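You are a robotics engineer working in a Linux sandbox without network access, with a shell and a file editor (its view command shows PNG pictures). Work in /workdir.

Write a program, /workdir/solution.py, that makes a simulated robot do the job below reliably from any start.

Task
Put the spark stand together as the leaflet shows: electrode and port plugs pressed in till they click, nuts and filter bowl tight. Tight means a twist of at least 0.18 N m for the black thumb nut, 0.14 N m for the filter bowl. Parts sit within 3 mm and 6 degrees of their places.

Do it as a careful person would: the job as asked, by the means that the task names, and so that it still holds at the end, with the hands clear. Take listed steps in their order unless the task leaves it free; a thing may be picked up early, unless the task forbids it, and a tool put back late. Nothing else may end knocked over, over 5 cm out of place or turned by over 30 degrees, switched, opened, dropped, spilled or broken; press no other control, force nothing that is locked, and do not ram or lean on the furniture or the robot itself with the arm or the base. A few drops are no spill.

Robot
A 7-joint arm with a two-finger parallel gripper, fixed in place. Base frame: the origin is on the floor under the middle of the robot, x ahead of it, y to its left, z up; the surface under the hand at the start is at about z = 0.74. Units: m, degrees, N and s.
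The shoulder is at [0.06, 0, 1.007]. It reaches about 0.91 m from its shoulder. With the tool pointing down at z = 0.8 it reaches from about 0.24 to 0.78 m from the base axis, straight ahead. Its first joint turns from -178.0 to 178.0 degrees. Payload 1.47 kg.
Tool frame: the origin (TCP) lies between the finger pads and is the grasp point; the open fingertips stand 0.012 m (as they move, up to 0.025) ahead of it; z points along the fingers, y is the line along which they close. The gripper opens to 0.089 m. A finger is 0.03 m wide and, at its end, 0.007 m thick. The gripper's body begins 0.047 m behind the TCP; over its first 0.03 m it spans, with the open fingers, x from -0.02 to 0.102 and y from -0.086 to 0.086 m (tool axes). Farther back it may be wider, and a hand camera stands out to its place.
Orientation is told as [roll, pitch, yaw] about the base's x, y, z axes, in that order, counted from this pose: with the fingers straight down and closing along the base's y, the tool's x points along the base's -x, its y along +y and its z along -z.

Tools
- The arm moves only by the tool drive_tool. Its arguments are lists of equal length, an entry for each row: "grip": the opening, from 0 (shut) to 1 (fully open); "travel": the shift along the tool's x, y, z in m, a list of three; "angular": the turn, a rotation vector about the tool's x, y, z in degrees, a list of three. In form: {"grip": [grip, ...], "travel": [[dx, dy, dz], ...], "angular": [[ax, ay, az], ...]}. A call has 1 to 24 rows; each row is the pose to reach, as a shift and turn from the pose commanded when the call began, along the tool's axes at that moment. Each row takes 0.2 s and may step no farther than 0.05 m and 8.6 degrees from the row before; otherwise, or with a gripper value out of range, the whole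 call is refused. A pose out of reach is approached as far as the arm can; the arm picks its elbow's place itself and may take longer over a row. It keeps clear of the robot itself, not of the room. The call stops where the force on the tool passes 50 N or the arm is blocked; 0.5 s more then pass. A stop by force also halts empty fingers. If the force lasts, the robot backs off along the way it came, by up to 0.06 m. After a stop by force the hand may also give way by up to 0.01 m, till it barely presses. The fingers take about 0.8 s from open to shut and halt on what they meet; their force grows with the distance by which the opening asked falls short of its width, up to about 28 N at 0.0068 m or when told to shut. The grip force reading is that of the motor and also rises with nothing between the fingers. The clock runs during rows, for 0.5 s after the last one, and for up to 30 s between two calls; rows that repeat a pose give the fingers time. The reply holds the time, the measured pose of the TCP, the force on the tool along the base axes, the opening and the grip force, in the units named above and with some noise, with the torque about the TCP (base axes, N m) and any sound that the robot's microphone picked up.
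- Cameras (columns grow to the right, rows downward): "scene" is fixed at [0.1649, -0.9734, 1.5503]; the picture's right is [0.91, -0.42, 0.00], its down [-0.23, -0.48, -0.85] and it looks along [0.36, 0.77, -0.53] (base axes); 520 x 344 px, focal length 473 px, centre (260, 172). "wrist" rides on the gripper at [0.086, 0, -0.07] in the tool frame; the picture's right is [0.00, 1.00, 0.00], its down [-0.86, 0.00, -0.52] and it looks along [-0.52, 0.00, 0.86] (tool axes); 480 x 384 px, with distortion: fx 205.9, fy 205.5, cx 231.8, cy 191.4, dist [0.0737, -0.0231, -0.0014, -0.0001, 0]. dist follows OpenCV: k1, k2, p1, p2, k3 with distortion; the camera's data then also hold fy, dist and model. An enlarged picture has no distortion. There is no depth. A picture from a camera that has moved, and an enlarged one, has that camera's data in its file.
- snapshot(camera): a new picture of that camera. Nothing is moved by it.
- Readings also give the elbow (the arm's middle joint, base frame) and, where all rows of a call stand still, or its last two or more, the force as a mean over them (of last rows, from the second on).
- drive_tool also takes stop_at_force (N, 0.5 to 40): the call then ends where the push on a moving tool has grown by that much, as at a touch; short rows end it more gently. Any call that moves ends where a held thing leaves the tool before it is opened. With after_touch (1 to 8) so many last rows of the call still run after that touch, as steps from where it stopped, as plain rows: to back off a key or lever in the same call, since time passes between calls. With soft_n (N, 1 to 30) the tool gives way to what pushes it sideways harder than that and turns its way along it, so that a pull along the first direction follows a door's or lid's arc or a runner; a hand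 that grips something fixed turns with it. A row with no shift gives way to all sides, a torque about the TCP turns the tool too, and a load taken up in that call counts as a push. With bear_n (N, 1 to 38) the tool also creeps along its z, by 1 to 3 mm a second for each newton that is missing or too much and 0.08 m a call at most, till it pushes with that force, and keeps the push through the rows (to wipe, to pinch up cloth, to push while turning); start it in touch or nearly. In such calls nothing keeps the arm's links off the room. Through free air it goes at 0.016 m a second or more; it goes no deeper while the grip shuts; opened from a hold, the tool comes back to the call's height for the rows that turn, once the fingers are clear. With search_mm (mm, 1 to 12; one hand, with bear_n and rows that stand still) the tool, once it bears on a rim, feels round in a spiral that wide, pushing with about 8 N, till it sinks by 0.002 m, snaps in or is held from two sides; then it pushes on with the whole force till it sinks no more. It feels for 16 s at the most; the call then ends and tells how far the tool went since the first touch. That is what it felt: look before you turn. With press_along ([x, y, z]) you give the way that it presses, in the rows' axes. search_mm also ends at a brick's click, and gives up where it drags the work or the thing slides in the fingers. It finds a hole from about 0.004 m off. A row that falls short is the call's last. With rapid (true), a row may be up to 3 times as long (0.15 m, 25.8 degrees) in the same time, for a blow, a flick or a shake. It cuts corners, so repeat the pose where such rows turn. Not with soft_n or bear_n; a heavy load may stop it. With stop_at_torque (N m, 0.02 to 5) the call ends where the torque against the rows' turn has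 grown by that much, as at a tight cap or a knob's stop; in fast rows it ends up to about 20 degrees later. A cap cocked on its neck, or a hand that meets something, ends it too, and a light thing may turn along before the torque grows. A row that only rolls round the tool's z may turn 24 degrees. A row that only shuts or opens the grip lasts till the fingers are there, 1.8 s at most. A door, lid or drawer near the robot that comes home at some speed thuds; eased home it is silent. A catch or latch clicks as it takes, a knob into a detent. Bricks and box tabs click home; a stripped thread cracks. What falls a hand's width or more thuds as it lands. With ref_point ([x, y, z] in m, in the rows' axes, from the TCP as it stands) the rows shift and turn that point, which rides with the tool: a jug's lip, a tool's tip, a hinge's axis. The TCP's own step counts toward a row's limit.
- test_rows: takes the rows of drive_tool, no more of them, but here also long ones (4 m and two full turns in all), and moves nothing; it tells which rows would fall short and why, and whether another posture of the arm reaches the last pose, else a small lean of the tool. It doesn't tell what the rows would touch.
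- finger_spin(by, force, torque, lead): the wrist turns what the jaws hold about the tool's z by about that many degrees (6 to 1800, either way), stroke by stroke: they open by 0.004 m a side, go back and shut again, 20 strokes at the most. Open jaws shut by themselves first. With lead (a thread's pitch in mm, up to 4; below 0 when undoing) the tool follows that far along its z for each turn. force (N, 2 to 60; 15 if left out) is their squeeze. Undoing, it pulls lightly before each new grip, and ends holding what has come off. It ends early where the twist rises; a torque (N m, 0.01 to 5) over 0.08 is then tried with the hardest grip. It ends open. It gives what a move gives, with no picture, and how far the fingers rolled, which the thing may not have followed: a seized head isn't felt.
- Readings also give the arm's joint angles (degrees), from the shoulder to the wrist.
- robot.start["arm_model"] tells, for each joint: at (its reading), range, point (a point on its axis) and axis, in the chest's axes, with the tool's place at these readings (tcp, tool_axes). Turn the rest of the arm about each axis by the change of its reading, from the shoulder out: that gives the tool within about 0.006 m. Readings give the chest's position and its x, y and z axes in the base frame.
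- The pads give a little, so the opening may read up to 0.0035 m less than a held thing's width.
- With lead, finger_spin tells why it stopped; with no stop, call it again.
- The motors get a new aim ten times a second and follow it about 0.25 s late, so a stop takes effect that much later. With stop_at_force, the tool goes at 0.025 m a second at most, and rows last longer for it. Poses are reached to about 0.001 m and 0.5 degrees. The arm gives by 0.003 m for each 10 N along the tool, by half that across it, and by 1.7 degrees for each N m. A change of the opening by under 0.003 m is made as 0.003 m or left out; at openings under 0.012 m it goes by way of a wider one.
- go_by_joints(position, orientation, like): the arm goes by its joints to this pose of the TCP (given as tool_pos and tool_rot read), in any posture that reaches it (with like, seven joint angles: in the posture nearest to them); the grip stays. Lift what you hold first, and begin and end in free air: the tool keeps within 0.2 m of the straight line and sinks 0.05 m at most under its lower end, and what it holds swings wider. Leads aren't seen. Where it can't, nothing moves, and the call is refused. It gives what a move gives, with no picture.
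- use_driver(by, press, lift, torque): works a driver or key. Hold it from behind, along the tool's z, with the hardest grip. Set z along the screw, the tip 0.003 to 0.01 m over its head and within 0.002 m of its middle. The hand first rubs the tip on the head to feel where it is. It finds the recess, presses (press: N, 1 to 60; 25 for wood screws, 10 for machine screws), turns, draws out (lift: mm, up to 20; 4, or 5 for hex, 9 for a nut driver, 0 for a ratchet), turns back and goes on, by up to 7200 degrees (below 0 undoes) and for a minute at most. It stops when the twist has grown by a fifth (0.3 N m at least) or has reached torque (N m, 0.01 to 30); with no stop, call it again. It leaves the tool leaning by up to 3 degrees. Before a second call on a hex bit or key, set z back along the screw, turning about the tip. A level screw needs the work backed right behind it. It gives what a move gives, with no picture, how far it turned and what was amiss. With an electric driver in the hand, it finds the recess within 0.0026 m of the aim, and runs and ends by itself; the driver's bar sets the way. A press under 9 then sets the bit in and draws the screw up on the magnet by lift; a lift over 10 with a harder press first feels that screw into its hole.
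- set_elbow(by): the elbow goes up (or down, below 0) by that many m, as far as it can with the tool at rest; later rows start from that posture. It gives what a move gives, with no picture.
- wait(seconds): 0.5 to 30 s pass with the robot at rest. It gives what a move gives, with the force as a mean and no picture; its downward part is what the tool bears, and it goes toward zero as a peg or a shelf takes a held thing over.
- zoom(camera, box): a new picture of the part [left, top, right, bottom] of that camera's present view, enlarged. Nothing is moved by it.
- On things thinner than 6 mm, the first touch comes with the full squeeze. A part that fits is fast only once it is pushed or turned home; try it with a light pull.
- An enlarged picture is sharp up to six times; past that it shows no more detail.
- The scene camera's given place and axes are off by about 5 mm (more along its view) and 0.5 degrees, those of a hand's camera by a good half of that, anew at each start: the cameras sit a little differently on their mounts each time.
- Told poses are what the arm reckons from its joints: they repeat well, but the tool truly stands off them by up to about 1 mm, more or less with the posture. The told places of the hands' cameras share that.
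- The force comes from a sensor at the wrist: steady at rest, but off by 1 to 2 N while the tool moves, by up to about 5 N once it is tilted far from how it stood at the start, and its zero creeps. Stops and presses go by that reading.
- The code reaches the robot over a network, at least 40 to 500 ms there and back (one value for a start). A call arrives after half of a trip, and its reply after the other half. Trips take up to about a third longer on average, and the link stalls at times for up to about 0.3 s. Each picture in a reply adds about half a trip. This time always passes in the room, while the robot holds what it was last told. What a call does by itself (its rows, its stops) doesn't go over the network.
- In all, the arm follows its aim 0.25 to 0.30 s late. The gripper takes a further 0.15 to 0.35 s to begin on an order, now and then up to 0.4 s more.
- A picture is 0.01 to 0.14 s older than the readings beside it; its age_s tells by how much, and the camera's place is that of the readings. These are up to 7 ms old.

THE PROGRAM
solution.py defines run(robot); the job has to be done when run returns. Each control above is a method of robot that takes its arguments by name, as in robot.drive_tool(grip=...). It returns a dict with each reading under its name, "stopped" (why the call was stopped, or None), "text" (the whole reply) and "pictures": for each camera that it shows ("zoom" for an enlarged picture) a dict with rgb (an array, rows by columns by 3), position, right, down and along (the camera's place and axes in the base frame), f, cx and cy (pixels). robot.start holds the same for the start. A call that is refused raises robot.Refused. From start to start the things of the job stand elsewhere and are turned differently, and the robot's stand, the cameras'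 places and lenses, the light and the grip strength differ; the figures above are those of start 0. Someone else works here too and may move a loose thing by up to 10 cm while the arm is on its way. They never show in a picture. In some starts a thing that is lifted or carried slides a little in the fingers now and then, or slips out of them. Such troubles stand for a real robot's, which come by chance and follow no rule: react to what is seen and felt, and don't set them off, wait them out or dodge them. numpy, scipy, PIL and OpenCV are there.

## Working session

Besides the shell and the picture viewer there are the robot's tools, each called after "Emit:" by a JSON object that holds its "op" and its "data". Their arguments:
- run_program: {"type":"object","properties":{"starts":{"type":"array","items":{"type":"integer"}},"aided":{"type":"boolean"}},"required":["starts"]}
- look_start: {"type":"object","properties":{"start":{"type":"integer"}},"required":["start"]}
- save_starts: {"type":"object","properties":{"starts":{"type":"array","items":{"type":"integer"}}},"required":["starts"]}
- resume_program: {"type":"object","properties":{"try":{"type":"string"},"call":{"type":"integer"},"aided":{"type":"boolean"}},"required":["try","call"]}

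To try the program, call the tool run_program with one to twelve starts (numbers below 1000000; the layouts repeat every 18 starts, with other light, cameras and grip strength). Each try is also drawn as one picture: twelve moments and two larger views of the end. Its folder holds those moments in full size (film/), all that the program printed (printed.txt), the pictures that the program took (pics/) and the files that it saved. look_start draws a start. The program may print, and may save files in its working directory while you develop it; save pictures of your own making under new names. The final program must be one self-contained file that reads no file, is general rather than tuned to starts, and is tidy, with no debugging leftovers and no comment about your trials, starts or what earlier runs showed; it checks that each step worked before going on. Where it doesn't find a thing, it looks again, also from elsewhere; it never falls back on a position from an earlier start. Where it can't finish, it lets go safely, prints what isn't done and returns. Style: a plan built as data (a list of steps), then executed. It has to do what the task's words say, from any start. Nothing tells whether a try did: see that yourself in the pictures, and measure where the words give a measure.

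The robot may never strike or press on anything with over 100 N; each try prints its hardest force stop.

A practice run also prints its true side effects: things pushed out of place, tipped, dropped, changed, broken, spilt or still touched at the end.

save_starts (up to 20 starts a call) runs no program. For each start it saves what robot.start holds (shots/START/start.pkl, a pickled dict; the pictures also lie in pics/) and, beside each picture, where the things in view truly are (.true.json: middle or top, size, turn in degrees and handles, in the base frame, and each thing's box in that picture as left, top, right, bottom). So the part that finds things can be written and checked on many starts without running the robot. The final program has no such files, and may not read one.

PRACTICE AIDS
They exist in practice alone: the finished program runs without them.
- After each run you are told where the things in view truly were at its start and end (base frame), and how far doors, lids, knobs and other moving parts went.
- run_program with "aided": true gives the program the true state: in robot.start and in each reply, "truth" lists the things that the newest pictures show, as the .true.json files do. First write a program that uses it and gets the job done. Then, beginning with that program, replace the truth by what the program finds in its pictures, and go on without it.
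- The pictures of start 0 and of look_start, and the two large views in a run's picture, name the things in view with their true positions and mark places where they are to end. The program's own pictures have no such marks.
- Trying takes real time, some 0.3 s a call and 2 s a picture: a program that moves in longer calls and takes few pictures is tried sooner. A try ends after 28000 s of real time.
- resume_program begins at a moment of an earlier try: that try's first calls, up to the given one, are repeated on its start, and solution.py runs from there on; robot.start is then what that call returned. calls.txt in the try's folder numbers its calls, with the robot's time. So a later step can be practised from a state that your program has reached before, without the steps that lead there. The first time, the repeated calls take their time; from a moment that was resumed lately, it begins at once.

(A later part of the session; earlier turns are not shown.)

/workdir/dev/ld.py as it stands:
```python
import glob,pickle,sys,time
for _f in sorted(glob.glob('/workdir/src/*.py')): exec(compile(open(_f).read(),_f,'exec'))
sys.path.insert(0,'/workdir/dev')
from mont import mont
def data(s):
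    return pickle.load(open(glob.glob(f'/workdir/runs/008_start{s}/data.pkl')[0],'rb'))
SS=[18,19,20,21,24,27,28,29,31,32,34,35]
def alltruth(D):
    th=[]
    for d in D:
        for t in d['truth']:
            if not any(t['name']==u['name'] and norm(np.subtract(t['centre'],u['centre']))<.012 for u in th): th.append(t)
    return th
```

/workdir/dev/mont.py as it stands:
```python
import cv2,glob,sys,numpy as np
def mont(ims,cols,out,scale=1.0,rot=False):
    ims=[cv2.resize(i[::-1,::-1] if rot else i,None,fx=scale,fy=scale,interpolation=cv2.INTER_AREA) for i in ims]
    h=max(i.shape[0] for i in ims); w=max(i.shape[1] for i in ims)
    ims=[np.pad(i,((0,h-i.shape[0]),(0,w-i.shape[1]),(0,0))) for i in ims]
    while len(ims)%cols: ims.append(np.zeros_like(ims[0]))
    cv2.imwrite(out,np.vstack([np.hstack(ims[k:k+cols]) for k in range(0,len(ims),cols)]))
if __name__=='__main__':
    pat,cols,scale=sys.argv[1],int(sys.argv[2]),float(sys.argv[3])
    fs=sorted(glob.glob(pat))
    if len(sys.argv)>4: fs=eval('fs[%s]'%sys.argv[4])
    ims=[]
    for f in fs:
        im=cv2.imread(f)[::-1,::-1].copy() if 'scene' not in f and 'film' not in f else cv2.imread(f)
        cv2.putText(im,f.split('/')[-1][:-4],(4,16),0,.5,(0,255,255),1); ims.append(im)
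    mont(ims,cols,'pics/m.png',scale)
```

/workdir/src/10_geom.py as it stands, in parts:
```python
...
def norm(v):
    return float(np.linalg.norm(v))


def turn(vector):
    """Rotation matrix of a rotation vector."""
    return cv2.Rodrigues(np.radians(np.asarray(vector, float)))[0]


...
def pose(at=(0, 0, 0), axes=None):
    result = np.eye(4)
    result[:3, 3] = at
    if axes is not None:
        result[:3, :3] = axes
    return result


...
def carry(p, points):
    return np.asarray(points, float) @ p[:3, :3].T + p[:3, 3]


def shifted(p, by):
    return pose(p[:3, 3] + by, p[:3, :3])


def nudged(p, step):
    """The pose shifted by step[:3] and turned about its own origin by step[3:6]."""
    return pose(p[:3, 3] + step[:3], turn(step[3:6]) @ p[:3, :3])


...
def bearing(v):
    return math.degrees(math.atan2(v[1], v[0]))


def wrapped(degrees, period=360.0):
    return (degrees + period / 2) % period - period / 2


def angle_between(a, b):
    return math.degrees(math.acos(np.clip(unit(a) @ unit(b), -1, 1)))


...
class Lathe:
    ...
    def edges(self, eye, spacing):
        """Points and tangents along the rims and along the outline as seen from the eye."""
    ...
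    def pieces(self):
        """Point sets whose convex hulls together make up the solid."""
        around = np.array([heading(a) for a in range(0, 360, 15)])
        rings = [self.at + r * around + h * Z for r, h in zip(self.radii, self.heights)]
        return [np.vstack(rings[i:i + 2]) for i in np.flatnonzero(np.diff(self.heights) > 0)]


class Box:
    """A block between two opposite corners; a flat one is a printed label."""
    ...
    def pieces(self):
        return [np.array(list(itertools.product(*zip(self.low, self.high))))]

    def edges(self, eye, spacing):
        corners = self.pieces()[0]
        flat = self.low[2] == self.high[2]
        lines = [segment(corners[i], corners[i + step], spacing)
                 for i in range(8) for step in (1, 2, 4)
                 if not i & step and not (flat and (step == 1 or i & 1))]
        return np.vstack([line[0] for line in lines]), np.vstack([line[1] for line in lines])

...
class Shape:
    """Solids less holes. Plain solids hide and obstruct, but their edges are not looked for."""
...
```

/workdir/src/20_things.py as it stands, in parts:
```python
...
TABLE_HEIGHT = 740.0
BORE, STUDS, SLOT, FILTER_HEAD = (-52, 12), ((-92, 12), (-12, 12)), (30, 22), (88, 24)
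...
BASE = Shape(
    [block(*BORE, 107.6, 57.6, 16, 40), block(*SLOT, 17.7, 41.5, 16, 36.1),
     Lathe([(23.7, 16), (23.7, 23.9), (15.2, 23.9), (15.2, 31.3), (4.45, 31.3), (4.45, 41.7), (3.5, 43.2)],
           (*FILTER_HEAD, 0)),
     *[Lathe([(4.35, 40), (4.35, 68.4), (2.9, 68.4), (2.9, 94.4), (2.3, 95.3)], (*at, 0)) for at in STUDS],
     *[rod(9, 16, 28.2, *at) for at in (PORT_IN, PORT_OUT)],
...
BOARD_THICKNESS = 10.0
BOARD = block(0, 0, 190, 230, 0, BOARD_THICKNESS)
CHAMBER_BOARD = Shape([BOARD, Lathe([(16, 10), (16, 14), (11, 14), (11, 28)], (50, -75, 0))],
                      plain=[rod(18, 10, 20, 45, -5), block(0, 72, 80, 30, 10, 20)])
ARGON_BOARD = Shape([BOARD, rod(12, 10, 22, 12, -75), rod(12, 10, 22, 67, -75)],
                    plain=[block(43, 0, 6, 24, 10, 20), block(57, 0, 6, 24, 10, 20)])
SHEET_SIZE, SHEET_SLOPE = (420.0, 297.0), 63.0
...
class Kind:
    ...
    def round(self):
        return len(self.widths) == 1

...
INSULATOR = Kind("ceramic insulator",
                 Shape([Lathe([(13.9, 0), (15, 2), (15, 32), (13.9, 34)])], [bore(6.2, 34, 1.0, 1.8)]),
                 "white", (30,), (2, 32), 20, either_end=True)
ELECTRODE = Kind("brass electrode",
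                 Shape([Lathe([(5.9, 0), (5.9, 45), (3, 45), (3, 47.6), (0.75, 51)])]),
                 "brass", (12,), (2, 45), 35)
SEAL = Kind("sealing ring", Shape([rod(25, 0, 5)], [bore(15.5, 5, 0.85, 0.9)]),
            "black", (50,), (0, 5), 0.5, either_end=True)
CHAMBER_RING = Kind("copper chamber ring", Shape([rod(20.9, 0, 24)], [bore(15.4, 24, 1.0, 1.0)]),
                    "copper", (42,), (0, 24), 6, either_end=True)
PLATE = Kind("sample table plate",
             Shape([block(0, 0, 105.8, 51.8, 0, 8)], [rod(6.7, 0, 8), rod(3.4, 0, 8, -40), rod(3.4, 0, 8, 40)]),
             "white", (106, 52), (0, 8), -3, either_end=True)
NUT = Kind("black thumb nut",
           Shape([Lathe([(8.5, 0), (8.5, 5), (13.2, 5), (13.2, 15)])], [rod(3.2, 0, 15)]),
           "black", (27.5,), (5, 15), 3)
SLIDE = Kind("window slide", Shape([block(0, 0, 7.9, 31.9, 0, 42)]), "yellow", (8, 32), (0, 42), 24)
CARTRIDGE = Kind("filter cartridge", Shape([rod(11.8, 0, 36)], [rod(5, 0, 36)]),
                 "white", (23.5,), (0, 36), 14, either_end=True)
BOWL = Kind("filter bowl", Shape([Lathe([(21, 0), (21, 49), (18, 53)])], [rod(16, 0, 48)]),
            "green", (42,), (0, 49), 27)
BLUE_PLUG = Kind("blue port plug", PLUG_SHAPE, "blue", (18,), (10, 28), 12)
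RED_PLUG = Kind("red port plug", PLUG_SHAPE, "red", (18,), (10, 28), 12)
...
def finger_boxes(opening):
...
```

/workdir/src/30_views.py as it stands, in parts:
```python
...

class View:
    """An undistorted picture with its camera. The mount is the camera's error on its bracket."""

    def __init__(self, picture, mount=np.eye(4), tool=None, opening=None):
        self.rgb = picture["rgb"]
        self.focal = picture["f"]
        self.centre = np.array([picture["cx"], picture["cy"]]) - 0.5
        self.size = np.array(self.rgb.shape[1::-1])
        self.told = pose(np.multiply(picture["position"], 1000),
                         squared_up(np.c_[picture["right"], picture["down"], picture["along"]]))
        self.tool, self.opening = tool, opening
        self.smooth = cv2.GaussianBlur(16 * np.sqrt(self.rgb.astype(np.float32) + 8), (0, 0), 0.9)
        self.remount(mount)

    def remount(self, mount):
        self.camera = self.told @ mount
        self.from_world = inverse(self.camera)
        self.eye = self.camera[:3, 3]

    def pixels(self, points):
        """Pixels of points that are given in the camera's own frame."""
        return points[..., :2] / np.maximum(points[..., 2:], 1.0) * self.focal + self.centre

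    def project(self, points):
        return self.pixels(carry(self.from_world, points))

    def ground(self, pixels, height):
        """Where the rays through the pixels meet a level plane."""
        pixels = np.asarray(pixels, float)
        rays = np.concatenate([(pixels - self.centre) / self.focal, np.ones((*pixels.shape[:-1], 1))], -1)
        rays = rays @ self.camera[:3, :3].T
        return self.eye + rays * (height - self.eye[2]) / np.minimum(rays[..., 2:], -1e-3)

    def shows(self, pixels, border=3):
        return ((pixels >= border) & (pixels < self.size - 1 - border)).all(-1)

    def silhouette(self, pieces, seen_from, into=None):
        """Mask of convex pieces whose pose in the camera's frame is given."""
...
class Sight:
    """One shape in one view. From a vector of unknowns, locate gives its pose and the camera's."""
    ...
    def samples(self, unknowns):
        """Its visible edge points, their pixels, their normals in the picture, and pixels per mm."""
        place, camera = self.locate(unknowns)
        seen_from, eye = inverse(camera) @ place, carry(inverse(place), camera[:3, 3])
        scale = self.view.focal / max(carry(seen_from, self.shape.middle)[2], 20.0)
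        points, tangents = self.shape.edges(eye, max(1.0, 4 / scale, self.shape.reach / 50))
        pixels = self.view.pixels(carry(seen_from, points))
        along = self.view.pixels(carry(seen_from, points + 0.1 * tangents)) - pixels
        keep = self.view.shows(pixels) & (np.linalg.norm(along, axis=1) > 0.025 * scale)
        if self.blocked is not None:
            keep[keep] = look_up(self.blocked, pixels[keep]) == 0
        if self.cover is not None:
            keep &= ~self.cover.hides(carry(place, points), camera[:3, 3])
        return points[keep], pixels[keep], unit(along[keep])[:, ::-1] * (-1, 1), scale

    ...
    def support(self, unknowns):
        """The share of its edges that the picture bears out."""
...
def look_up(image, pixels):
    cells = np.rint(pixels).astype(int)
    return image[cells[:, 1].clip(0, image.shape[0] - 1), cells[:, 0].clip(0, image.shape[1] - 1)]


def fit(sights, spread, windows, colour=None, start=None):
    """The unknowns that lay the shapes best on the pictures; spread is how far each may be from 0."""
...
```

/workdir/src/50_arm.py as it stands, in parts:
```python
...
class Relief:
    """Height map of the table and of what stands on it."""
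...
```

View /workdir/pics/m.png

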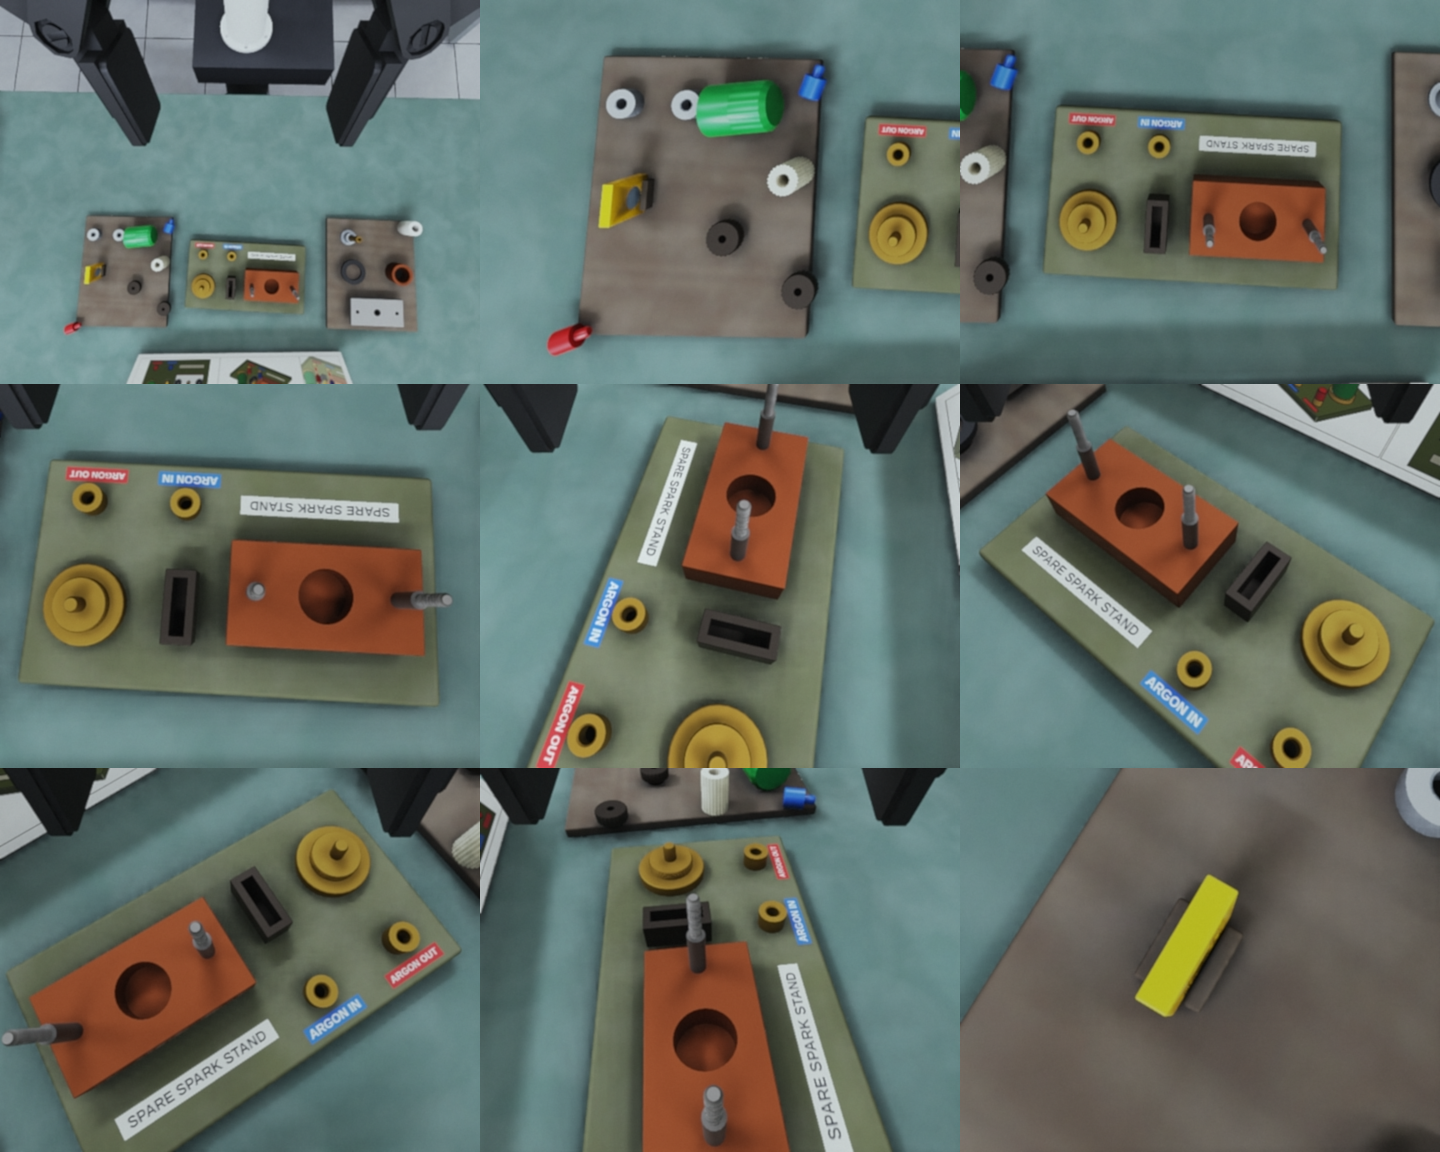

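```bash
cd /workdir; python3 - <<'E'
import re
p='src/30_views.py'; s=open(p).read()
s=s.replace('''class View:
    """An undistorted picture with its camera. The mount is the camera's error on its bracket."""

    def __init__(self, picture, mount=np.eye(4), tool=None, opening=None):
''','''ANY = (-9, -8, 8, 9)
TABLE_TINT = (-0.19, -0.01, 5.0)
COLOURS = {     # redness, blueness and lightness (logarithms), each as: none, full, full, none
    "table": ((-0.36, -0.27, -0.14, -0.08), (-0.14, -0.07, 0.07, 0.14), (3.9, 4.3, 5.3, 5.5)),
    "wood": ((0.02, 0.07, 0.17, 0.25), (-0.22, -0.15, -0.03, 0.02), ANY),
    "olive": ((-0.13, -0.07, 0.04, 0.09), (-0.42, -0.32, -0.14, -0.09), ANY),
    "copper": ((0.24, 0.42, 0.8, 0.95), (-0.8, -0.62, -0.2, -0.08), ANY),
    "brass": ((0.03, 0.12, 0.32, 0.42), (-1.2, -1.0, -0.5, -0.3), ANY),
    "yellow": ((-0.3, -0.15, 0.3, 0.45), (-9, -8, -0.95, -0.55), ANY),
    "green": ((-9, -8, -0.55, -0.3), (-9, -8, -0.18, -0.04), ANY),
    "blue": ((-9, -8, -0.3, -0.1), (0.12, 0.28, 8, 9), ANY),
    "red": ((0.22, 0.5, 8, 9), (-0.25, -0.1, 8, 9), ANY),
    "white": ((-0.12, -0.05, 0.05, 0.1), (-0.22, -0.13, 0.08, 0.16), (4.55, 5.05, 8, 9)),
    "black": ((-0.14, -0.06, 0.18, 0.28), (-0.2, -0.12, 0.18, 0.28), (-9, -8, 4.2, 4.7)),
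}


def tints(rgb):
    """Redness, blueness and lightness of each pixel."""
    level = np.log(cv2.GaussianBlur(rgb.astype(np.float32), (0, 0), 1.0) + 12)
    return np.dstack([level[..., 0] - level[..., 1], level[..., 2] - level[..., 1], level.max(2)])


def colour_cast(rgb):
    """How the light and the camera shift all tints, judged by the table top."""
    tint = tints(rgb).reshape(-1, 3)
    table = (abs(tint - TABLE_TINT) < (0.13, 0.2, 0.8)).all(1)
    return np.median(tint[table], 0) - TABLE_TINT if table.mean() > 0.05 else np.zeros(3)


class View:
    """An undistorted picture with its camera. The mount is the camera's error on its bracket."""

    def __init__(self, picture, tool, opening, mount, cast):
''')
s=s.replace('''        self.tool, self.opening = tool, opening
''','''        self.tool, self.opening = tool, opening
        self.tint, self.likenesses = tints(self.rgb) - np.float32(cast), {}
''')
s=s.replace('''        self.eye = self.camera[:3, 3]

''','''        self.eye = self.camera[:3, 3]
        fingers = [box.pieces()[0] for box in finger_boxes(self.opening)]
        reach = 2 * round(self.focal / 70) + 1
        self.hand = cv2.dilate(self.silhouette(fingers, self.from_world @ self.tool), np.ones((reach, reach)))

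    def likeness(self, colour):
        """How much each pixel is of the colour, from 0 to 1."""
        if colour not in self.likenesses:
            shares = [np.interp(self.tint[..., i], ramp, (0, 1, 1, 0)) for i, ramp in enumerate(COLOURS[colour])]
            self.likenesses[colour] = np.min(shares, 0).astype(np.float32)
        return self.likenesses[colour]

    def overhead(self, colours, grid):
        """How much the spots of a grid in the room are of these colours, and which of them are seen."""
        pixels = self.project(grid).astype(np.float32)
        seen = self.shows(pixels) & (look_up(self.hand, pixels) == 0)
        image = np.max([self.likeness(colour) for colour in colours], 0)
        return cv2.remap(image, pixels, None, cv2.INTER_LINEAR) * seen, seen

''')
s=s.replace('''        if self.blocked is not None:
''','''        keep[keep] = look_up(self.view.hand, pixels[keep]) == 0
        if self.blocked is not None:
''')
s=s.replace('''    cells = np.rint(pixels).astype(int)
    return image[cells[:, 1].clip(0, image.shape[0] - 1), cells[:, 0].clip(0, image.shape[1] - 1)]''','''    cells = np.rint(pixels.clip(-1e4, 1e4)).astype(int)
    return image[cells[..., 1].clip(0, image.shape[0] - 1), cells[..., 0].clip(0, image.shape[1] - 1)]''')
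open(p,'w').write(s)
E
cat > src/40_finding.py <<'E'

# ---------------------------------------------------------------------------
# Finding things in pictures.
# ---------------------------------------------------------------------------

def level_grid(centre, half, cell, height):
    ticks = np.arange(-half, half + cell / 2, cell)
    x, y = np.meshgrid(centre[0] + ticks, centre[1] + ticks)
    return np.dstack([x, y, np.full(x.shape, height)])


def find_slabs(view, colours, size, height, count, yaw_step=4):
    """The likeliest places of a level rectangle of these colours, as (score, pose on the table)."""
    cell, rim = 4.0, 12.0
    grid = level_grid(view.eye, 620, cell, TABLE_HEIGHT + height)
    picture, _ = view.overhead(colours, grid)
    offsets = level_grid((0, 0), cell * math.ceil((norm(size) / 2 + rim) / cell), cell, 0)
    scores = []
    for yaw in range(0, 180, yaw_step):
        beyond = (abs(offsets @ turn(Z * yaw))[..., :2] - np.divide(size, 2)).max(-1)
        inside, around = (-beyond / cell + 0.5).clip(0, 1), (beyond > cell / 2) & (beyond < rim)
        kernel = (inside / inside.sum() - around / around.sum()).astype(np.float32)
        scores.append(cv2.filter2D(picture, -1, kernel, borderType=cv2.BORDER_CONSTANT))
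    best, yaws, found = np.max(scores, 0), np.argmax(scores, 0) * yaw_step, []
    for _ in range(count):
        at = np.unravel_index(best.argmax(), best.shape)
        found.append((float(best[at]), pose(grid[at] - Z * height, turn(Z * yaws[at]))))
        best[np.linalg.norm(grid - grid[at], axis=-1) < min(size)] = 0
    return found


def slid(place, unknowns):
    """A pose shifted by three unknowns and turned about the vertical by the fourth."""
    return nudged(place, np.r_[unknowns[:3], 0, 0, unknowns[3]])


def fit_standing(shape, place, views, windows, spread=(15, 15, 0.7, 5), own=np.eye(4), **hindrances):
    """Fits a thing that stands on the table; gives its pose and how well the pictures bear it out."""
    sights = [Sight(shape, view, lambda u, view=view: (slid(place, u) @ own, view.camera), **hindrances)
              for view in views]
    unknowns = fit(sights, spread, windows)
    return slid(place, unknowns), float(np.mean([sight.support(unknowns) for sight in sights]))


def either_way(place):
    return place, place @ pose(axes=turn(Z * 180))


def find_base(view, **hindrances):
    """The pose of the base, or None."""
    score, rough = find_slabs(view, ("olive", "copper", "brass"), (250, 140), 16, 1)[0]
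    copper = [view.overhead(["copper"], carry(place, level_grid(BORE, 28, 4, 40)))[0].mean()
              for place in either_way(rough)]
    if score < 0.4 or max(copper) < 0.1:
        return None
    return fit_standing(BASE, either_way(rough)[np.argmax(copper)], [view], (8, 5, 3, 2), **hindrances)[0]


def find_boards(view, close_up):
    """Shapes and poses of the boards; close_up takes an enlarged picture of a point."""
    boards = []
    for score, rough in find_slabs(view, ("wood",), (190, 230), BOARD_THICKNESS, 2):
        if score > 0.3:
            views = [view, close_up(rough[:3, 3], 400)]
            level, _ = fit_standing(Shape([BOARD]), rough, views, (10, 6, 4, 2))
            choices = [(shape, place) for shape in (CHAMBER_BOARD, ARGON_BOARD) for place in either_way(level)]
            holders = [np.mean([views[1].overhead(["white"], carry(place, holder.pieces()[-1][None] * 1.0))[0].mean()
                                for holder in shape.solids[1:]]) for shape, place in choices]
            boards.append(choices[np.argmax(holders)])
    return boards


def find_leaflet(view):
    """The pose of the leaflet's lower edge, or None."""
    score, rough = find_slabs(view, ("white",), (SHEET_SIZE[0], 8), 6, 1, yaw_step=2)[0]
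    facing = max(either_way(rough), key=lambda place: place[:2, 1] @ place[:2, 3])
    return score, facing


def calibrate(views, base):
    """The camera's error on its bracket and the pose of the base, from views all round the base."""
    def mount(unknowns):
        return pose(unknowns[4:7], turn(unknowns[7:]))

    sights = [Sight(BASE, view, lambda u, view=view: (slid(base, u), view.told @ mount(u))) for view in views]
    unknowns = fit(sights, (15, 15, 0.4, 5, 4, 4, 4, 0.5, 0.5, 0.5), (8, 6, 4, 3, 2, 1.4, 1, 0.7, 0.5))
    return mount(unknowns), slid(base, unknowns), min(sight.support(unknowns) for sight in sights)
E
cat >> dev/ld.py <<'E'
def views(D,mount=np.eye(4)):
    cast=colour_cast(D[0]['pic']['rgb'])
    return [View(d['pic'],d['tool'],d['opening'],mount,cast) if d['tag']!='scene' else None for d in D]
def tr(th,n): return [t for t in th if t['name']==n]
def draw(im,v,shape,place,col=(0,255,255)):
    s=Sight(shape,v,lambda u:(place,v.camera)); px=s.samples(np.zeros(1))[1]
    for p in px: im[int(round(p[1])),int(round(p[0]))]=col
def bgr(v): return v.rgb[...,::-1].copy()
E
cat > dev/t1.py <<'E'
exec(open('/workdir/dev/ld.py').read())
np.set_printoptions(precision=1,suppress=True)
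ims=[]; CAL={}
for s in SS:
    D=data(s); V=views(D); th=alltruth(D); t0=time.time()
    b=find_base(V[0]); T=tr(th,'spark stand base')[0]
    e=lambda p,T,m=360:np.r_[p[:2,3]-np.array(T['centre'][:2])*1000,wrapped(bearing(p[:3,0])-T['yaw'],m)]
    t1=time.time()
    m,b2,sup=calibrate([v for v,d in zip(V,D) if d['tag']=='cal'],b); t2=time.time()
    V=views(D,m)
    def close(P,span):
        c=[(norm(d['P'][:2]-P[:2]),i) for i,d in enumerate(D) if 'board' in d['tag']]
        return V[min(c)[1]] if c and min(c)[0]<50 else V[0]
    B=find_boards(V[0],close); sc,lf=find_leaflet(V[0]); CAL[s]=(m,b2,B,lf)
    print(s,e(b,T),e(b2,T),'z%.1f'%b2[2,3],m[:3,3],'sup%.2f'%sup,'t%.1f %.1f %.1f'%(t1-t0,t2-t1,time.time()-t2),
      [e(p,tr(th,'spark chamber board' if sh is CHAMBER_BOARD else 'argon line board')[0]) for sh,p in B if tr(th,'spark chamber board' if sh is CHAMBER_BOARD else 'argon line board')],len(B),'leaf%.2f'%sc,[e(lf,t) for t in tr(th,'spark stand leaflet')])
    im=bgr(V[0]); draw(im,V[0],BASE,b2); [draw(im,V[0],*x) for x in B]; draw(im,V[0],Shape([Box((-210,0,0),(210,297,0))]),lf@pose(axes=turn(X*63)),(0,0,255)); ims.append(im)
pickle.dump({s:(c[0],c[1],[(x[0] is CHAMBER_BOARD,x[1]) for x in c[2]],c[3]) for s,c in CAL.items()},open('dev/cal.pkl','wb'))
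mont([i[:260] for i in ims],3,'pics/m.png',1.0,rot=True)
E
python3 dev/t1.py
```

```text
18 [-3.1 -4.2 -0.2] [-1.8  0.2  0.1] z740.7 [-3.2 -2.7  4.6] sup0.71 t0.3 1.1 1.0 [array([ 1.7, -1.1,  0.3]), array([  -0.3,    0. , -179.9])] 2 leaf0.60 [array([-92.6,  -2.6,   0. ])]
19 [ 1.7  4.7 -0.3] [-0.6  1.6  0.1] z740.3 [ 1.5 -0.1  3.5] sup0.77 t0.2 1.1 0.9 [array([ 1.6, -1.5,  0.3]), array([  0.6,   0.9, 179.9])] 2 leaf0.58 [array([-89.7,   7.9,  -1. ])]
20 [-3.2  0.5  0.5] [-2.3  0.7  0.5] z740.1 [-0.1 -0.9  1.2] sup0.81 t0.2 1.1 1.0 [array([ 0.2, -0.1,  0.5]), array([  -0. ,    1.1, -179.9])] 2 leaf0.62 [array([-93.3,   0.1,   0. ])]
21 [-0.6 -4.6  0.1] [-2.3  0.6  0.5] z741.8 [-4.1 -1.3 -0.3] sup0.74 t0.2 1.1 0.9 [array([ 2.5, -1.9,  0.8]), array([  -3.3,    0.2, -179.1])] 2 leaf0.61 [array([-92.4,  -4.5,   1. ])]
24 [-2.7 -2.2 -0.5] [-1.4 -1.5 -0.3] z739.9 [ 0.8 -0.2 -0.3] sup0.74 t0.2 1.1 0.9 [array([-1.8,  1.3, -0.1]), array([0.9, 1.5, 0.1])] 2 leaf0.60 [array([-94.1,  -0.2,  -1. ])]
27 [ 1.  -0.2  0.5] [-1.6  0.4  0.4] z740.3 [-1.2  1.3  2.7] sup0.75 t0.2 1.1 0.9 [array([   1. ,    2.2, -179.7]), array([2.1, 0.5, 0.1])] 2 leaf0.55 [array([-87.9,   7.7,  -1. ])]
28 [-0.9 -2.5  0.1] [ 0.3 -1.2  0.5] z741.1 [-0.  -0.9 -0.1] sup0.77 t0.2 1.1 0.8 [array([ 2.7, -2.1,  0.2]), array([  -0. ,   -1. , -178.7])] 2 leaf0.59 [array([-87.7,  23.1,  -1. ])]
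29 [-1.1  1.   0.4] [0.1 2.1 0.5] z740.3 [-1.4  0.5 -2.7] sup0.76 t0.2 1.1 0.9 [array([1.4, 0.2, 0.1]), array([   0.6,    0.5, -179.6])] 2 leaf0.58 [array([-92.1,  -3.9,   1. ])]
31 [-2.4 -0.4 -0.6] [0.1 1.8 0.1] z741.2 [-3.5 -4.4  3.4] sup0.74 t0.2 1.1 1.0 [array([ 2.2, -2.6,  0.3]), array([  -0.7,   -1.9, -179.5])] 2 leaf0.55 [array([-93.6,   2.1,   1. ])]
32 [ 2.4  2.6 -0.1] [0.7 1.7 0.2] z740.6 [-0.3  1.5  0.4] sup0.76 t0.2 1.2 0.9 [array([ 1.5, -1.8,  0.2]), array([   0.6,   -0.4, -179.4])] 2 leaf0.58 [array([-88.6,   0.5,  -1. ])]
34 [-1.5 -1.7  2.9] [-0.2 -2.1  0.6] z740.3 [-2.2 -1.7 -0.5] sup0.75 t0.2 1.1 0.9 [array([ 0.7, -0.8,  0. ]), array([  0.3,   1.1, 179.9])] 2 leaf0.59 [array([-91.4,   8.6,  -1. ])]
35 [-3.1  0.3 -0.1] [-1.8 -1.6  0.2] z741.0 [ 2.   0.3 -3. ] sup0.73 t0.2 1.1 0.9 [array([-0.2, -1. ,  0.1]), array([  2.4,  -0.2, 179.4])] 2 leaf0.57 [array([-65.9,  63.5,   1. ])]
```

View /workdir/pics/m.png

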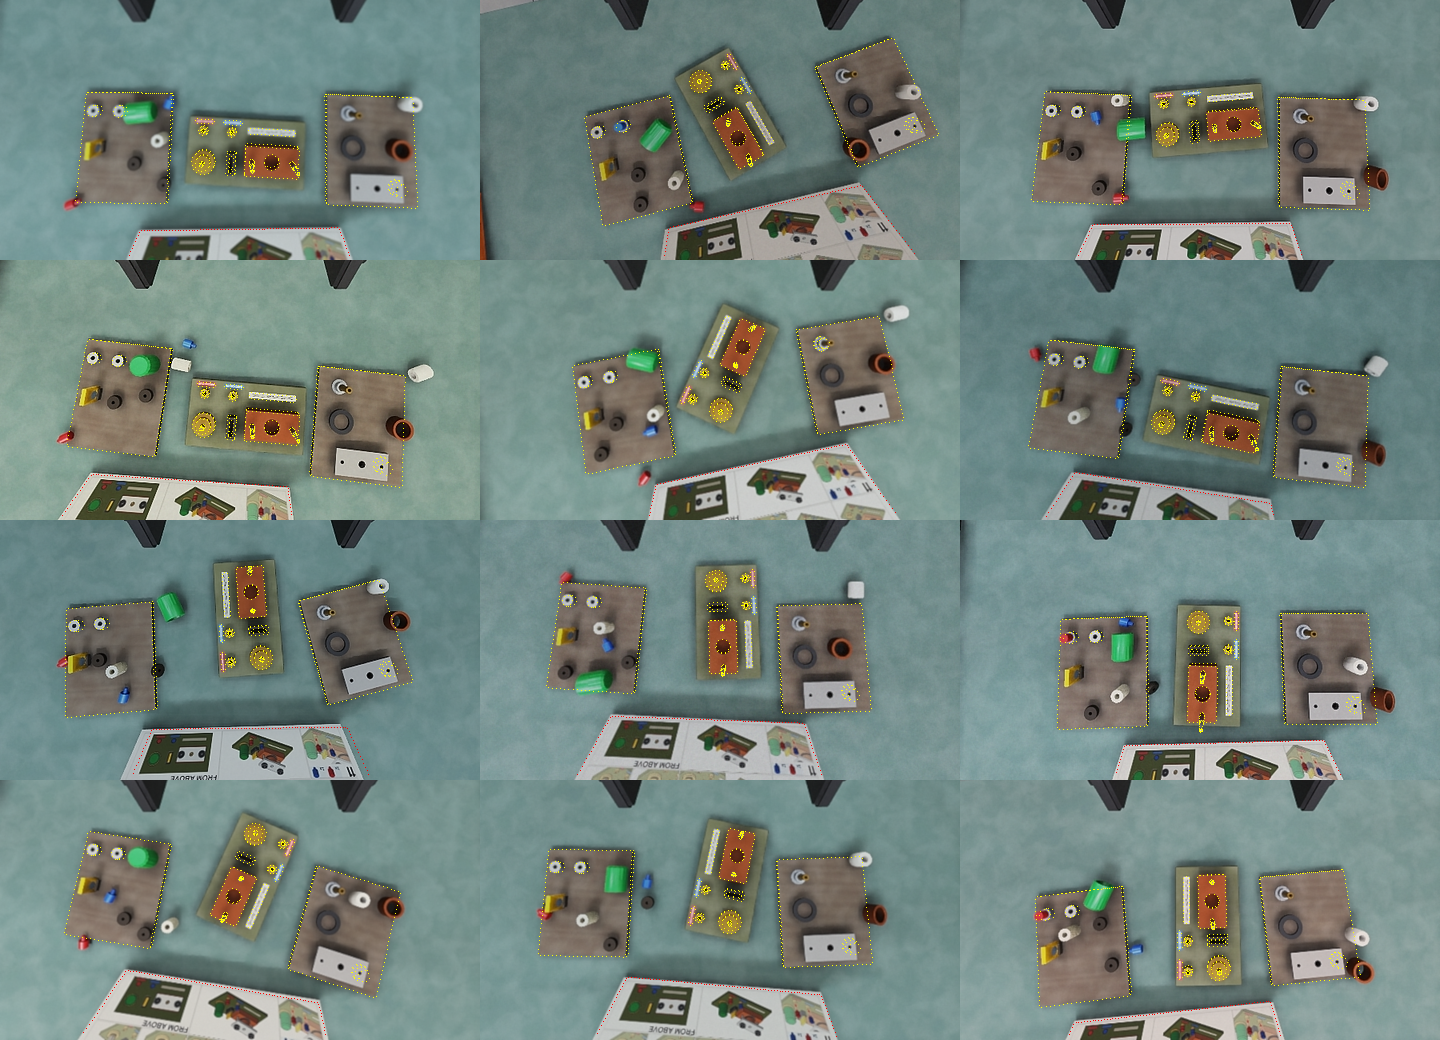

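```bash
cd /workdir; python3 - <<'E'
p='src/40_finding.py'; s=open(p).read()
a=s.index("            holders = [np.mean"); b=s.index("    return boards")
s=s[:a]+'''            boards.append(max(choices, key=lambda choice: fit_standing(
                Shape(choice[0].solids[1:]), choice[1], views[1:], (4, 3, 2), (3, 3, 0.5, 1))[1]))
'''+s[b:]
s=s.replace('''    facing = max(either_way(rough), key=lambda place: place[:2, 1] @ place[:2, 3])
    return score, facing
''','''    return max(either_way(rough), key=lambda place: place[:2, 1] @ place[:2, 3]) if score > 0.35 else None
''')
s+='''

@dataclass(eq=False)
class Part:
    """A part where it was seen, and how well the pictures bear that out."""

    kind: Kind
    place: np.ndarray
    merit: float = 0.0

    @property
    def middle(self):
        return carry(self.place, self.kind.shape.middle)

    @property
    def tilt(self):
        return angle_between(self.place[:3, 2], Z)


@functools.lru_cache(maxsize=None)
def attitudes(kind):
    """The ways a part may rest, as rotations."""
    if not kind.round:
        tilts = (0,) if kind.height < min(kind.widths) else (0, 90)
        return [turn(Z * yaw) @ turn(Y * tilt) for tilt in tilts for yaw in range(0, 180, 10)]
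    rings = [(0, 360), (25, 60), (58, 30)] if kind is not ELECTRODE else [(0, 360), (58, 20)]
    if kind.either_end:
        return [turn(Z * yaw) @ turn(Y * tilt) for tilt, step in rings for yaw in range(0, 360, step)] + [
            turn(Z * yaw) @ turn(Y * 90) for yaw in range(0, 180, 20)]
    rings += [(180 - tilt, step) for tilt, step in rings] + [(90, 20)]
    return [turn(Z * yaw) @ turn(Y * tilt) for tilt, step in rings for yaw in range(0, 360, step)]


def resting(kind, attitude, spot, height):
    """The pose of a part in this attitude, its middle over the spot and its foot at the height."""
    middle, foot = attitude @ kind.shape.middle, (kind.shape.points @ attitude[2]).min()
    return pose((spot[0] - middle[0], spot[1] - middle[1], height - foot), attitude)


def stencil(kind, place, view, corner, shrink, size):
    """Masks of a part's body and of a band round it, in a reduced cut-out of the view."""
    def outline(points):
        pixels = (view.project(carry(place, points)) - corner + 0.5) * shrink - 0.5
        hull = cv2.convexHull(np.rint(pixels.clip(-4000, 4000) * 4).astype(np.int32))
        return cv2.fillConvexPoly(np.zeros((size, size), np.uint8), hull, 1, shift=2)

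    body = np.max([outline(piece) for piece in kind.shape.pieces], 0)
    band = cv2.dilate(body, np.ones((7, 7))) - body
    if kind in (SEAL, CHAMBER_RING):
        mouths = kind.shape.holes[0].pieces()
        body &= 1 - (outline(mouths[0][:24]) & outline(mouths[-1][24:]))
    return body, band


def cut_out(kind, view, point):
    """The part's colour round a point at a handy scale: (likeness, unhidden, corner, shrink, size)."""
    size = 72
    span = 3.2 * kind.shape.reach * view.focal / max(carry(view.from_world, point)[2], 20.0)
    span, corner = max(round(span), 8), np.rint(view.project(point) - span / 2)
    shift = np.array([[1, 0, -corner[0]], [0, 1, -corner[1]]])
    free = np.float32(1 - view.hand)
    likeness, unhidden = (cv2.resize(cv2.warpAffine(image, shift, (span, span)), (size, size),
                                     interpolation=cv2.INTER_AREA)
                          for image in (view.likeness(kind.colour) * free, free))
    return likeness, unhidden, corner, size / span, size


def colour_match(kind, place, view):
    """How well the part's colour fills its outline and stops there, from -1 to 1."""
    likeness, unhidden, *frame = cut_out(kind, view, carry(place, kind.shape.middle))
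    body, band = stencil(kind, place, view, *frame)
    inside, around = ((likeness * mask).sum() / max((unhidden * mask).sum(), 0.6 * mask.sum(), 1)
                      for mask in (body, band))
    return float(inside - around)


def blobs(kind, view, count):
    """Pixels where a patch of the part's colour and of about its size shows."""
    scale = view.focal / norm(view.ground(view.size / 2, TABLE_HEIGHT + 20) - view.eye)
    radius = scale * min(kind.shape.reach, max(kind.widths) / 2 + 4)
    shrink = min(1.0, 6 / radius)
    image = cv2.resize(view.likeness(kind.colour) * (1 - view.hand), None, fx=shrink, fy=shrink,
                       interpolation=cv2.INTER_AREA)
    radius *= shrink
    contrast = cv2.GaussianBlur(image, (0, 0), 0.55 * radius) - 0.7 * cv2.GaussianBlur(image, (0, 0), 1.5 * radius)
    rows, columns = np.nonzero((contrast > 0.08) & (contrast >= cv2.dilate(contrast, np.ones((7, 7)))))
    order = np.argsort(-contrast[rows, columns])[:count]
    return (np.c_[columns, rows][order] + 0.5) / shrink - 0.5


def guesses(kind, view, pixel, floor):
    """The poses that best explain a patch of colour, each quite unlike the others."""
    spot = view.ground(pixel, TABLE_HEIGHT + 20)
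    height = min(float(floor.height(spot, 3)), TABLE_HEIGHT + 40)
    spot = view.ground(pixel, height + min(kind.height, *kind.widths) / 2 + 3)
    likeness, _, corner, shrink, size = cut_out(kind, view, spot)
    slack, rated = 12, []
    padded = np.pad(likeness, slack)
    for attitude in attitudes(kind):
        place = resting(kind, attitude, spot, height)
        middle = carry(place, kind.shape.middle)
        place = shifted(place, view.ground(pixel, middle[2]) - middle)
        body, band = stencil(kind, place, view, corner, shrink, size)
        kernel = np.float32(body / max(body.sum(), 1) - band / max(band.sum(), 1))
        _, score, _, at = cv2.minMaxLoc(cv2.matchTemplate(padded, kernel, cv2.TM_CCORR))
        moved = view.ground(pixel + (np.array(at) - slack) / shrink, middle[2]) - view.ground(pixel, middle[2])
        rated.append(Part(kind, shifted(place, moved), score))
    chosen = []
    for part in sorted(rated, key=lambda part: -part.merit):
        if all(attitude_gap(kind, part.place, other.place) > 40 for other in chosen):
            chosen.append(part)
    return [part for part in chosen[:4] if part.merit > max(0.2, 0.7 * chosen[0].merit)]


def attitude_gap(kind, a, b):
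    """The angle between two attitudes of a part, as far as they can be told apart."""
    gap = angle_between(a[:3, 2], b[:3, 2])
    if kind.either_end or not kind.round:
        gap = min(gap, 180 - gap)
    return gap if kind.round else max(gap, abs(wrapped(angle_between(a[:3, 0], b[:3, 0]), 180)))


def refined(part, views, cover=None):
    """The part fitted to the pictures: first to the outline of its colour, then to its edges."""
    kind = part.kind
    centred, back = part.place @ pose(kind.shape.middle), pose(-kind.shape.middle)
    sights = [Sight(kind.shape, view, lambda u, view=view: (nudged(centred, u) @ back, view.camera), cover)
              for view in views]
    spread = (8, 8, 6 if len(views) > 1 else 1.5, 10, 10, 10)
    unknowns = fit(sights, spread, (7, 5, 3, 2), kind.colour)
    unknowns = fit(sights, spread, (1.6, 1.1, 0.8, 0.6), start=unknowns)
    place = nudged(centred, unknowns) @ back
    merit = np.mean([max(colour_match(kind, place, sight.view), 0) * sight.support(unknowns) for sight in sights])
    return Part(kind, place, math.sqrt(merit))
'''
open(p,'w').write(s)
E
cat >> dev/ld.py <<'E'
KINDS={k.name:k for k in (INSULATOR,ELECTRODE,SEAL,CHAMBER_RING,PLATE,NUT,SLIDE,CARTRIDGE,BOWL,BLUE_PLUG,RED_PLUG)}
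def setup(s):
    D=data(s); m,b,B,lf=pickle.load(open('/workdir/dev/cal.pkl','rb'))[s]
    B=[(CHAMBER_BOARD if c else ARGON_BOARD,p) for c,p in B]
    return D,views(D,m),alltruth(D),b,B,lf
np.set_printoptions(precision=1,suppress=True,linewidth=200)
E
sed -i 's/sc,lf=find_leaflet(V\[0\])/sc,lf=1,find_leaflet(V[0])/' dev/t1.py; python3 dev/t1.py | cut -d' ' -f1,14- | grep -c 179
cat > dev/t2.py <<'E'
exec(open('/workdir/dev/ld.py').read())
import collections
R=collections.defaultdict(list); ims=[]
for s in SS:
    D,V,th,b,B,lf=setup(s); floor=Relief([(Shape([BOARD]),p) for _,p in B],740)
    for i,d in enumerate(D[:-1]):
        if d['tag'] in KINDS and D[i+1]['tag']==d['tag'] and np.allclose(d['P'],D[i+1]['P']):
            k=KINDS[d['tag']]; t0=time.time(); vs=V[i:i+2]
            G=[g for px in blobs(k,vs[0],3) for g in guesses(k,vs[0],px,floor)]; t1=time.time()
            P=sorted([refined(g,vs) for g in G],key=lambda p:-p.merit)
            T=min(tr(th,k.name),key=lambda t:norm(np.array(t['centre'])*1000-d['P']))
            if not P: print(s,k.name,'none'); continue
            p=P[0]; e=p.middle-d['P']; tl=p.tilt
            rival=[q.merit for q in P if norm(q.middle-p.middle)>5 or attitude_gap(k,q.place,p.place)>12]
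            bad=norm(e)>4 or min(abs(tl-T['tilt']),abs(180-tl-T['tilt']) if k.either_end else 99)>4
            R[k.name].append((p.merit,rival[0] if rival else 0,t1-t0,time.time()-t1))
            if bad:
                print(s,k.name,e,'tilt %.0f/%d'%(tl,T['tilt']),'%.2f'%p.merit,np.round(rival[:2],2).tolist())
                for v in vs: im=bgr(v); draw(im,v,k.shape,p.place); ims.append(im)
for k,r in R.items(): r=np.array(r); print(k,len(r),'min %.2f med %.2f gapmin %.2f t %.2f %.2f'%(r[:,0].min(),np.median(r[:,0]),(r[:,0]-r[:,1]).min(),*r[:,2:].mean(0)))
if ims: mont(ims[:24],6,'pics/m.png',.55,rot=True)
E
python3 dev/t2.py
```

```text
0
18 red port plug [-0.5  0.6 -0.3] tilt 72/90 0.65 [0.62, 0.53]
18 sample table plate [ 0.2 -0.1  3.9] tilt 9/0 0.69 []
18 brass electrode [ 1.2  0.1 -4.3] tilt 177/0 0.69 [0.66]
19 black thumb nut [-0.5  0.2  1.3] tilt 6/0 0.50 [0.46, 0.44]
19 black thumb nut [-53.8   5.6   2.1] tilt 89/0 0.36 [0.33, 0.32]
19 brass electrode [ 0.3 -0.  -4.2] tilt 180/0 0.59 [0.55]
20 black thumb nut [-0.2  0.6  2. ] tilt 6/0 0.54 [0.45, 0.35]
21 black thumb nut [-13.5   2.2  -3. ] tilt 60/0 0.31 [0.3, 0.28]
21 brass electrode [-0.7 -3.  -4.1] tilt 172/0 0.61 [0.6]
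24 black thumb nut [-0.2 -0.2  0.4] tilt 6/0 0.53 [0.47, 0.46]
24 brass electrode [-0.1 -1.5 -5.6] tilt 177/0 0.67 [0.67]
27 black thumb nut [-1.   0.8 -1.4] tilt 27/53 0.52 [0.46, 0.46]
27 sealing ring [-8.1  5.6  6.2] tilt 31/0 0.28 [0.24, 0.23]
27 brass electrode [ 0.4 -0.7 -3.6] tilt 177/0 0.70 [0.67]
28 black thumb nut [-10.8   0.8  -5.9] tilt 22/0 0.29 [0.28, 0.24]
28 black thumb nut [ 1.2  2.7 -0.5] tilt 13/58 0.54 [0.52, 0.48]
29 black thumb nut [0.1 0.7 1.3] tilt 5/0 0.51 [0.38, 0.37]
29 black thumb nut [0.5 0.6 2.1] tilt 13/0 0.40 [0.38, 0.37]
29 brass electrode [ 1.4 -1.  -4.4] tilt 177/0 0.67 [0.66]
31 black thumb nut [-10.2   1.8  -2.4] tilt 27/0 0.28 [0.27, 0.27]
31 sample table plate [0.5 0.8 3.8] tilt 9/0 0.68 []
31 brass electrode [ 0.9 -1.  -4.5] tilt 176/0 0.65 [0.63]
32 black thumb nut [-0.5  0.6  5. ] tilt 148/0 0.43 [0.33, 0.31]
32 brass electrode [ 0.9 -1.3 -4.9] tilt 178/0 0.69 [0.67]
34 black thumb nut [ 0.3 -0.1 -1.1] tilt 5/0 0.55 [0.43, 0.27]
34 black thumb nut [-0.5 -0.5  1.7] tilt 7/0 0.78 [0.68, 0.66]
35 black thumb nut [-0.2  0.7  2.3] tilt 5/0 0.60 [0.51, 0.5]
window slide 12 min 0.69 med 0.79 gapmin 0.69 t 0.03 0.03
red port plug 10 min 0.65 med 0.82 gapmin 0.02 t 0.04 0.10
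filter bowl 12 min 0.66 med 0.78 gapmin 0.05 t 0.04 0.19
black thumb nut 24 min 0.28 med 0.54 gapmin 0.00 t 0.07 0.19
blue port plug 12 min 0.71 med 0.81 gapmin 0.16 t 0.04 0.10
filter cartridge 12 min 0.62 med 0.70 gapmin 0.26 t 0.03 0.05
sealing ring 12 min 0.28 med 0.60 gapmin 0.04 t 0.05 0.22
sample table plate 12 min 0.68 med 0.82 gapmin 0.56 t 0.02 0.08
brass electrode 12 min 0.59 med 0.69 gapmin 0.00 t 0.04 0.05
copper chamber ring 12 min 0.60 med 0.85 gapmin 0.18 t 0.02 0.06
ceramic insulator 12 min 0.69 med 0.75 gapmin 0.21 t 0.03 0.20
```

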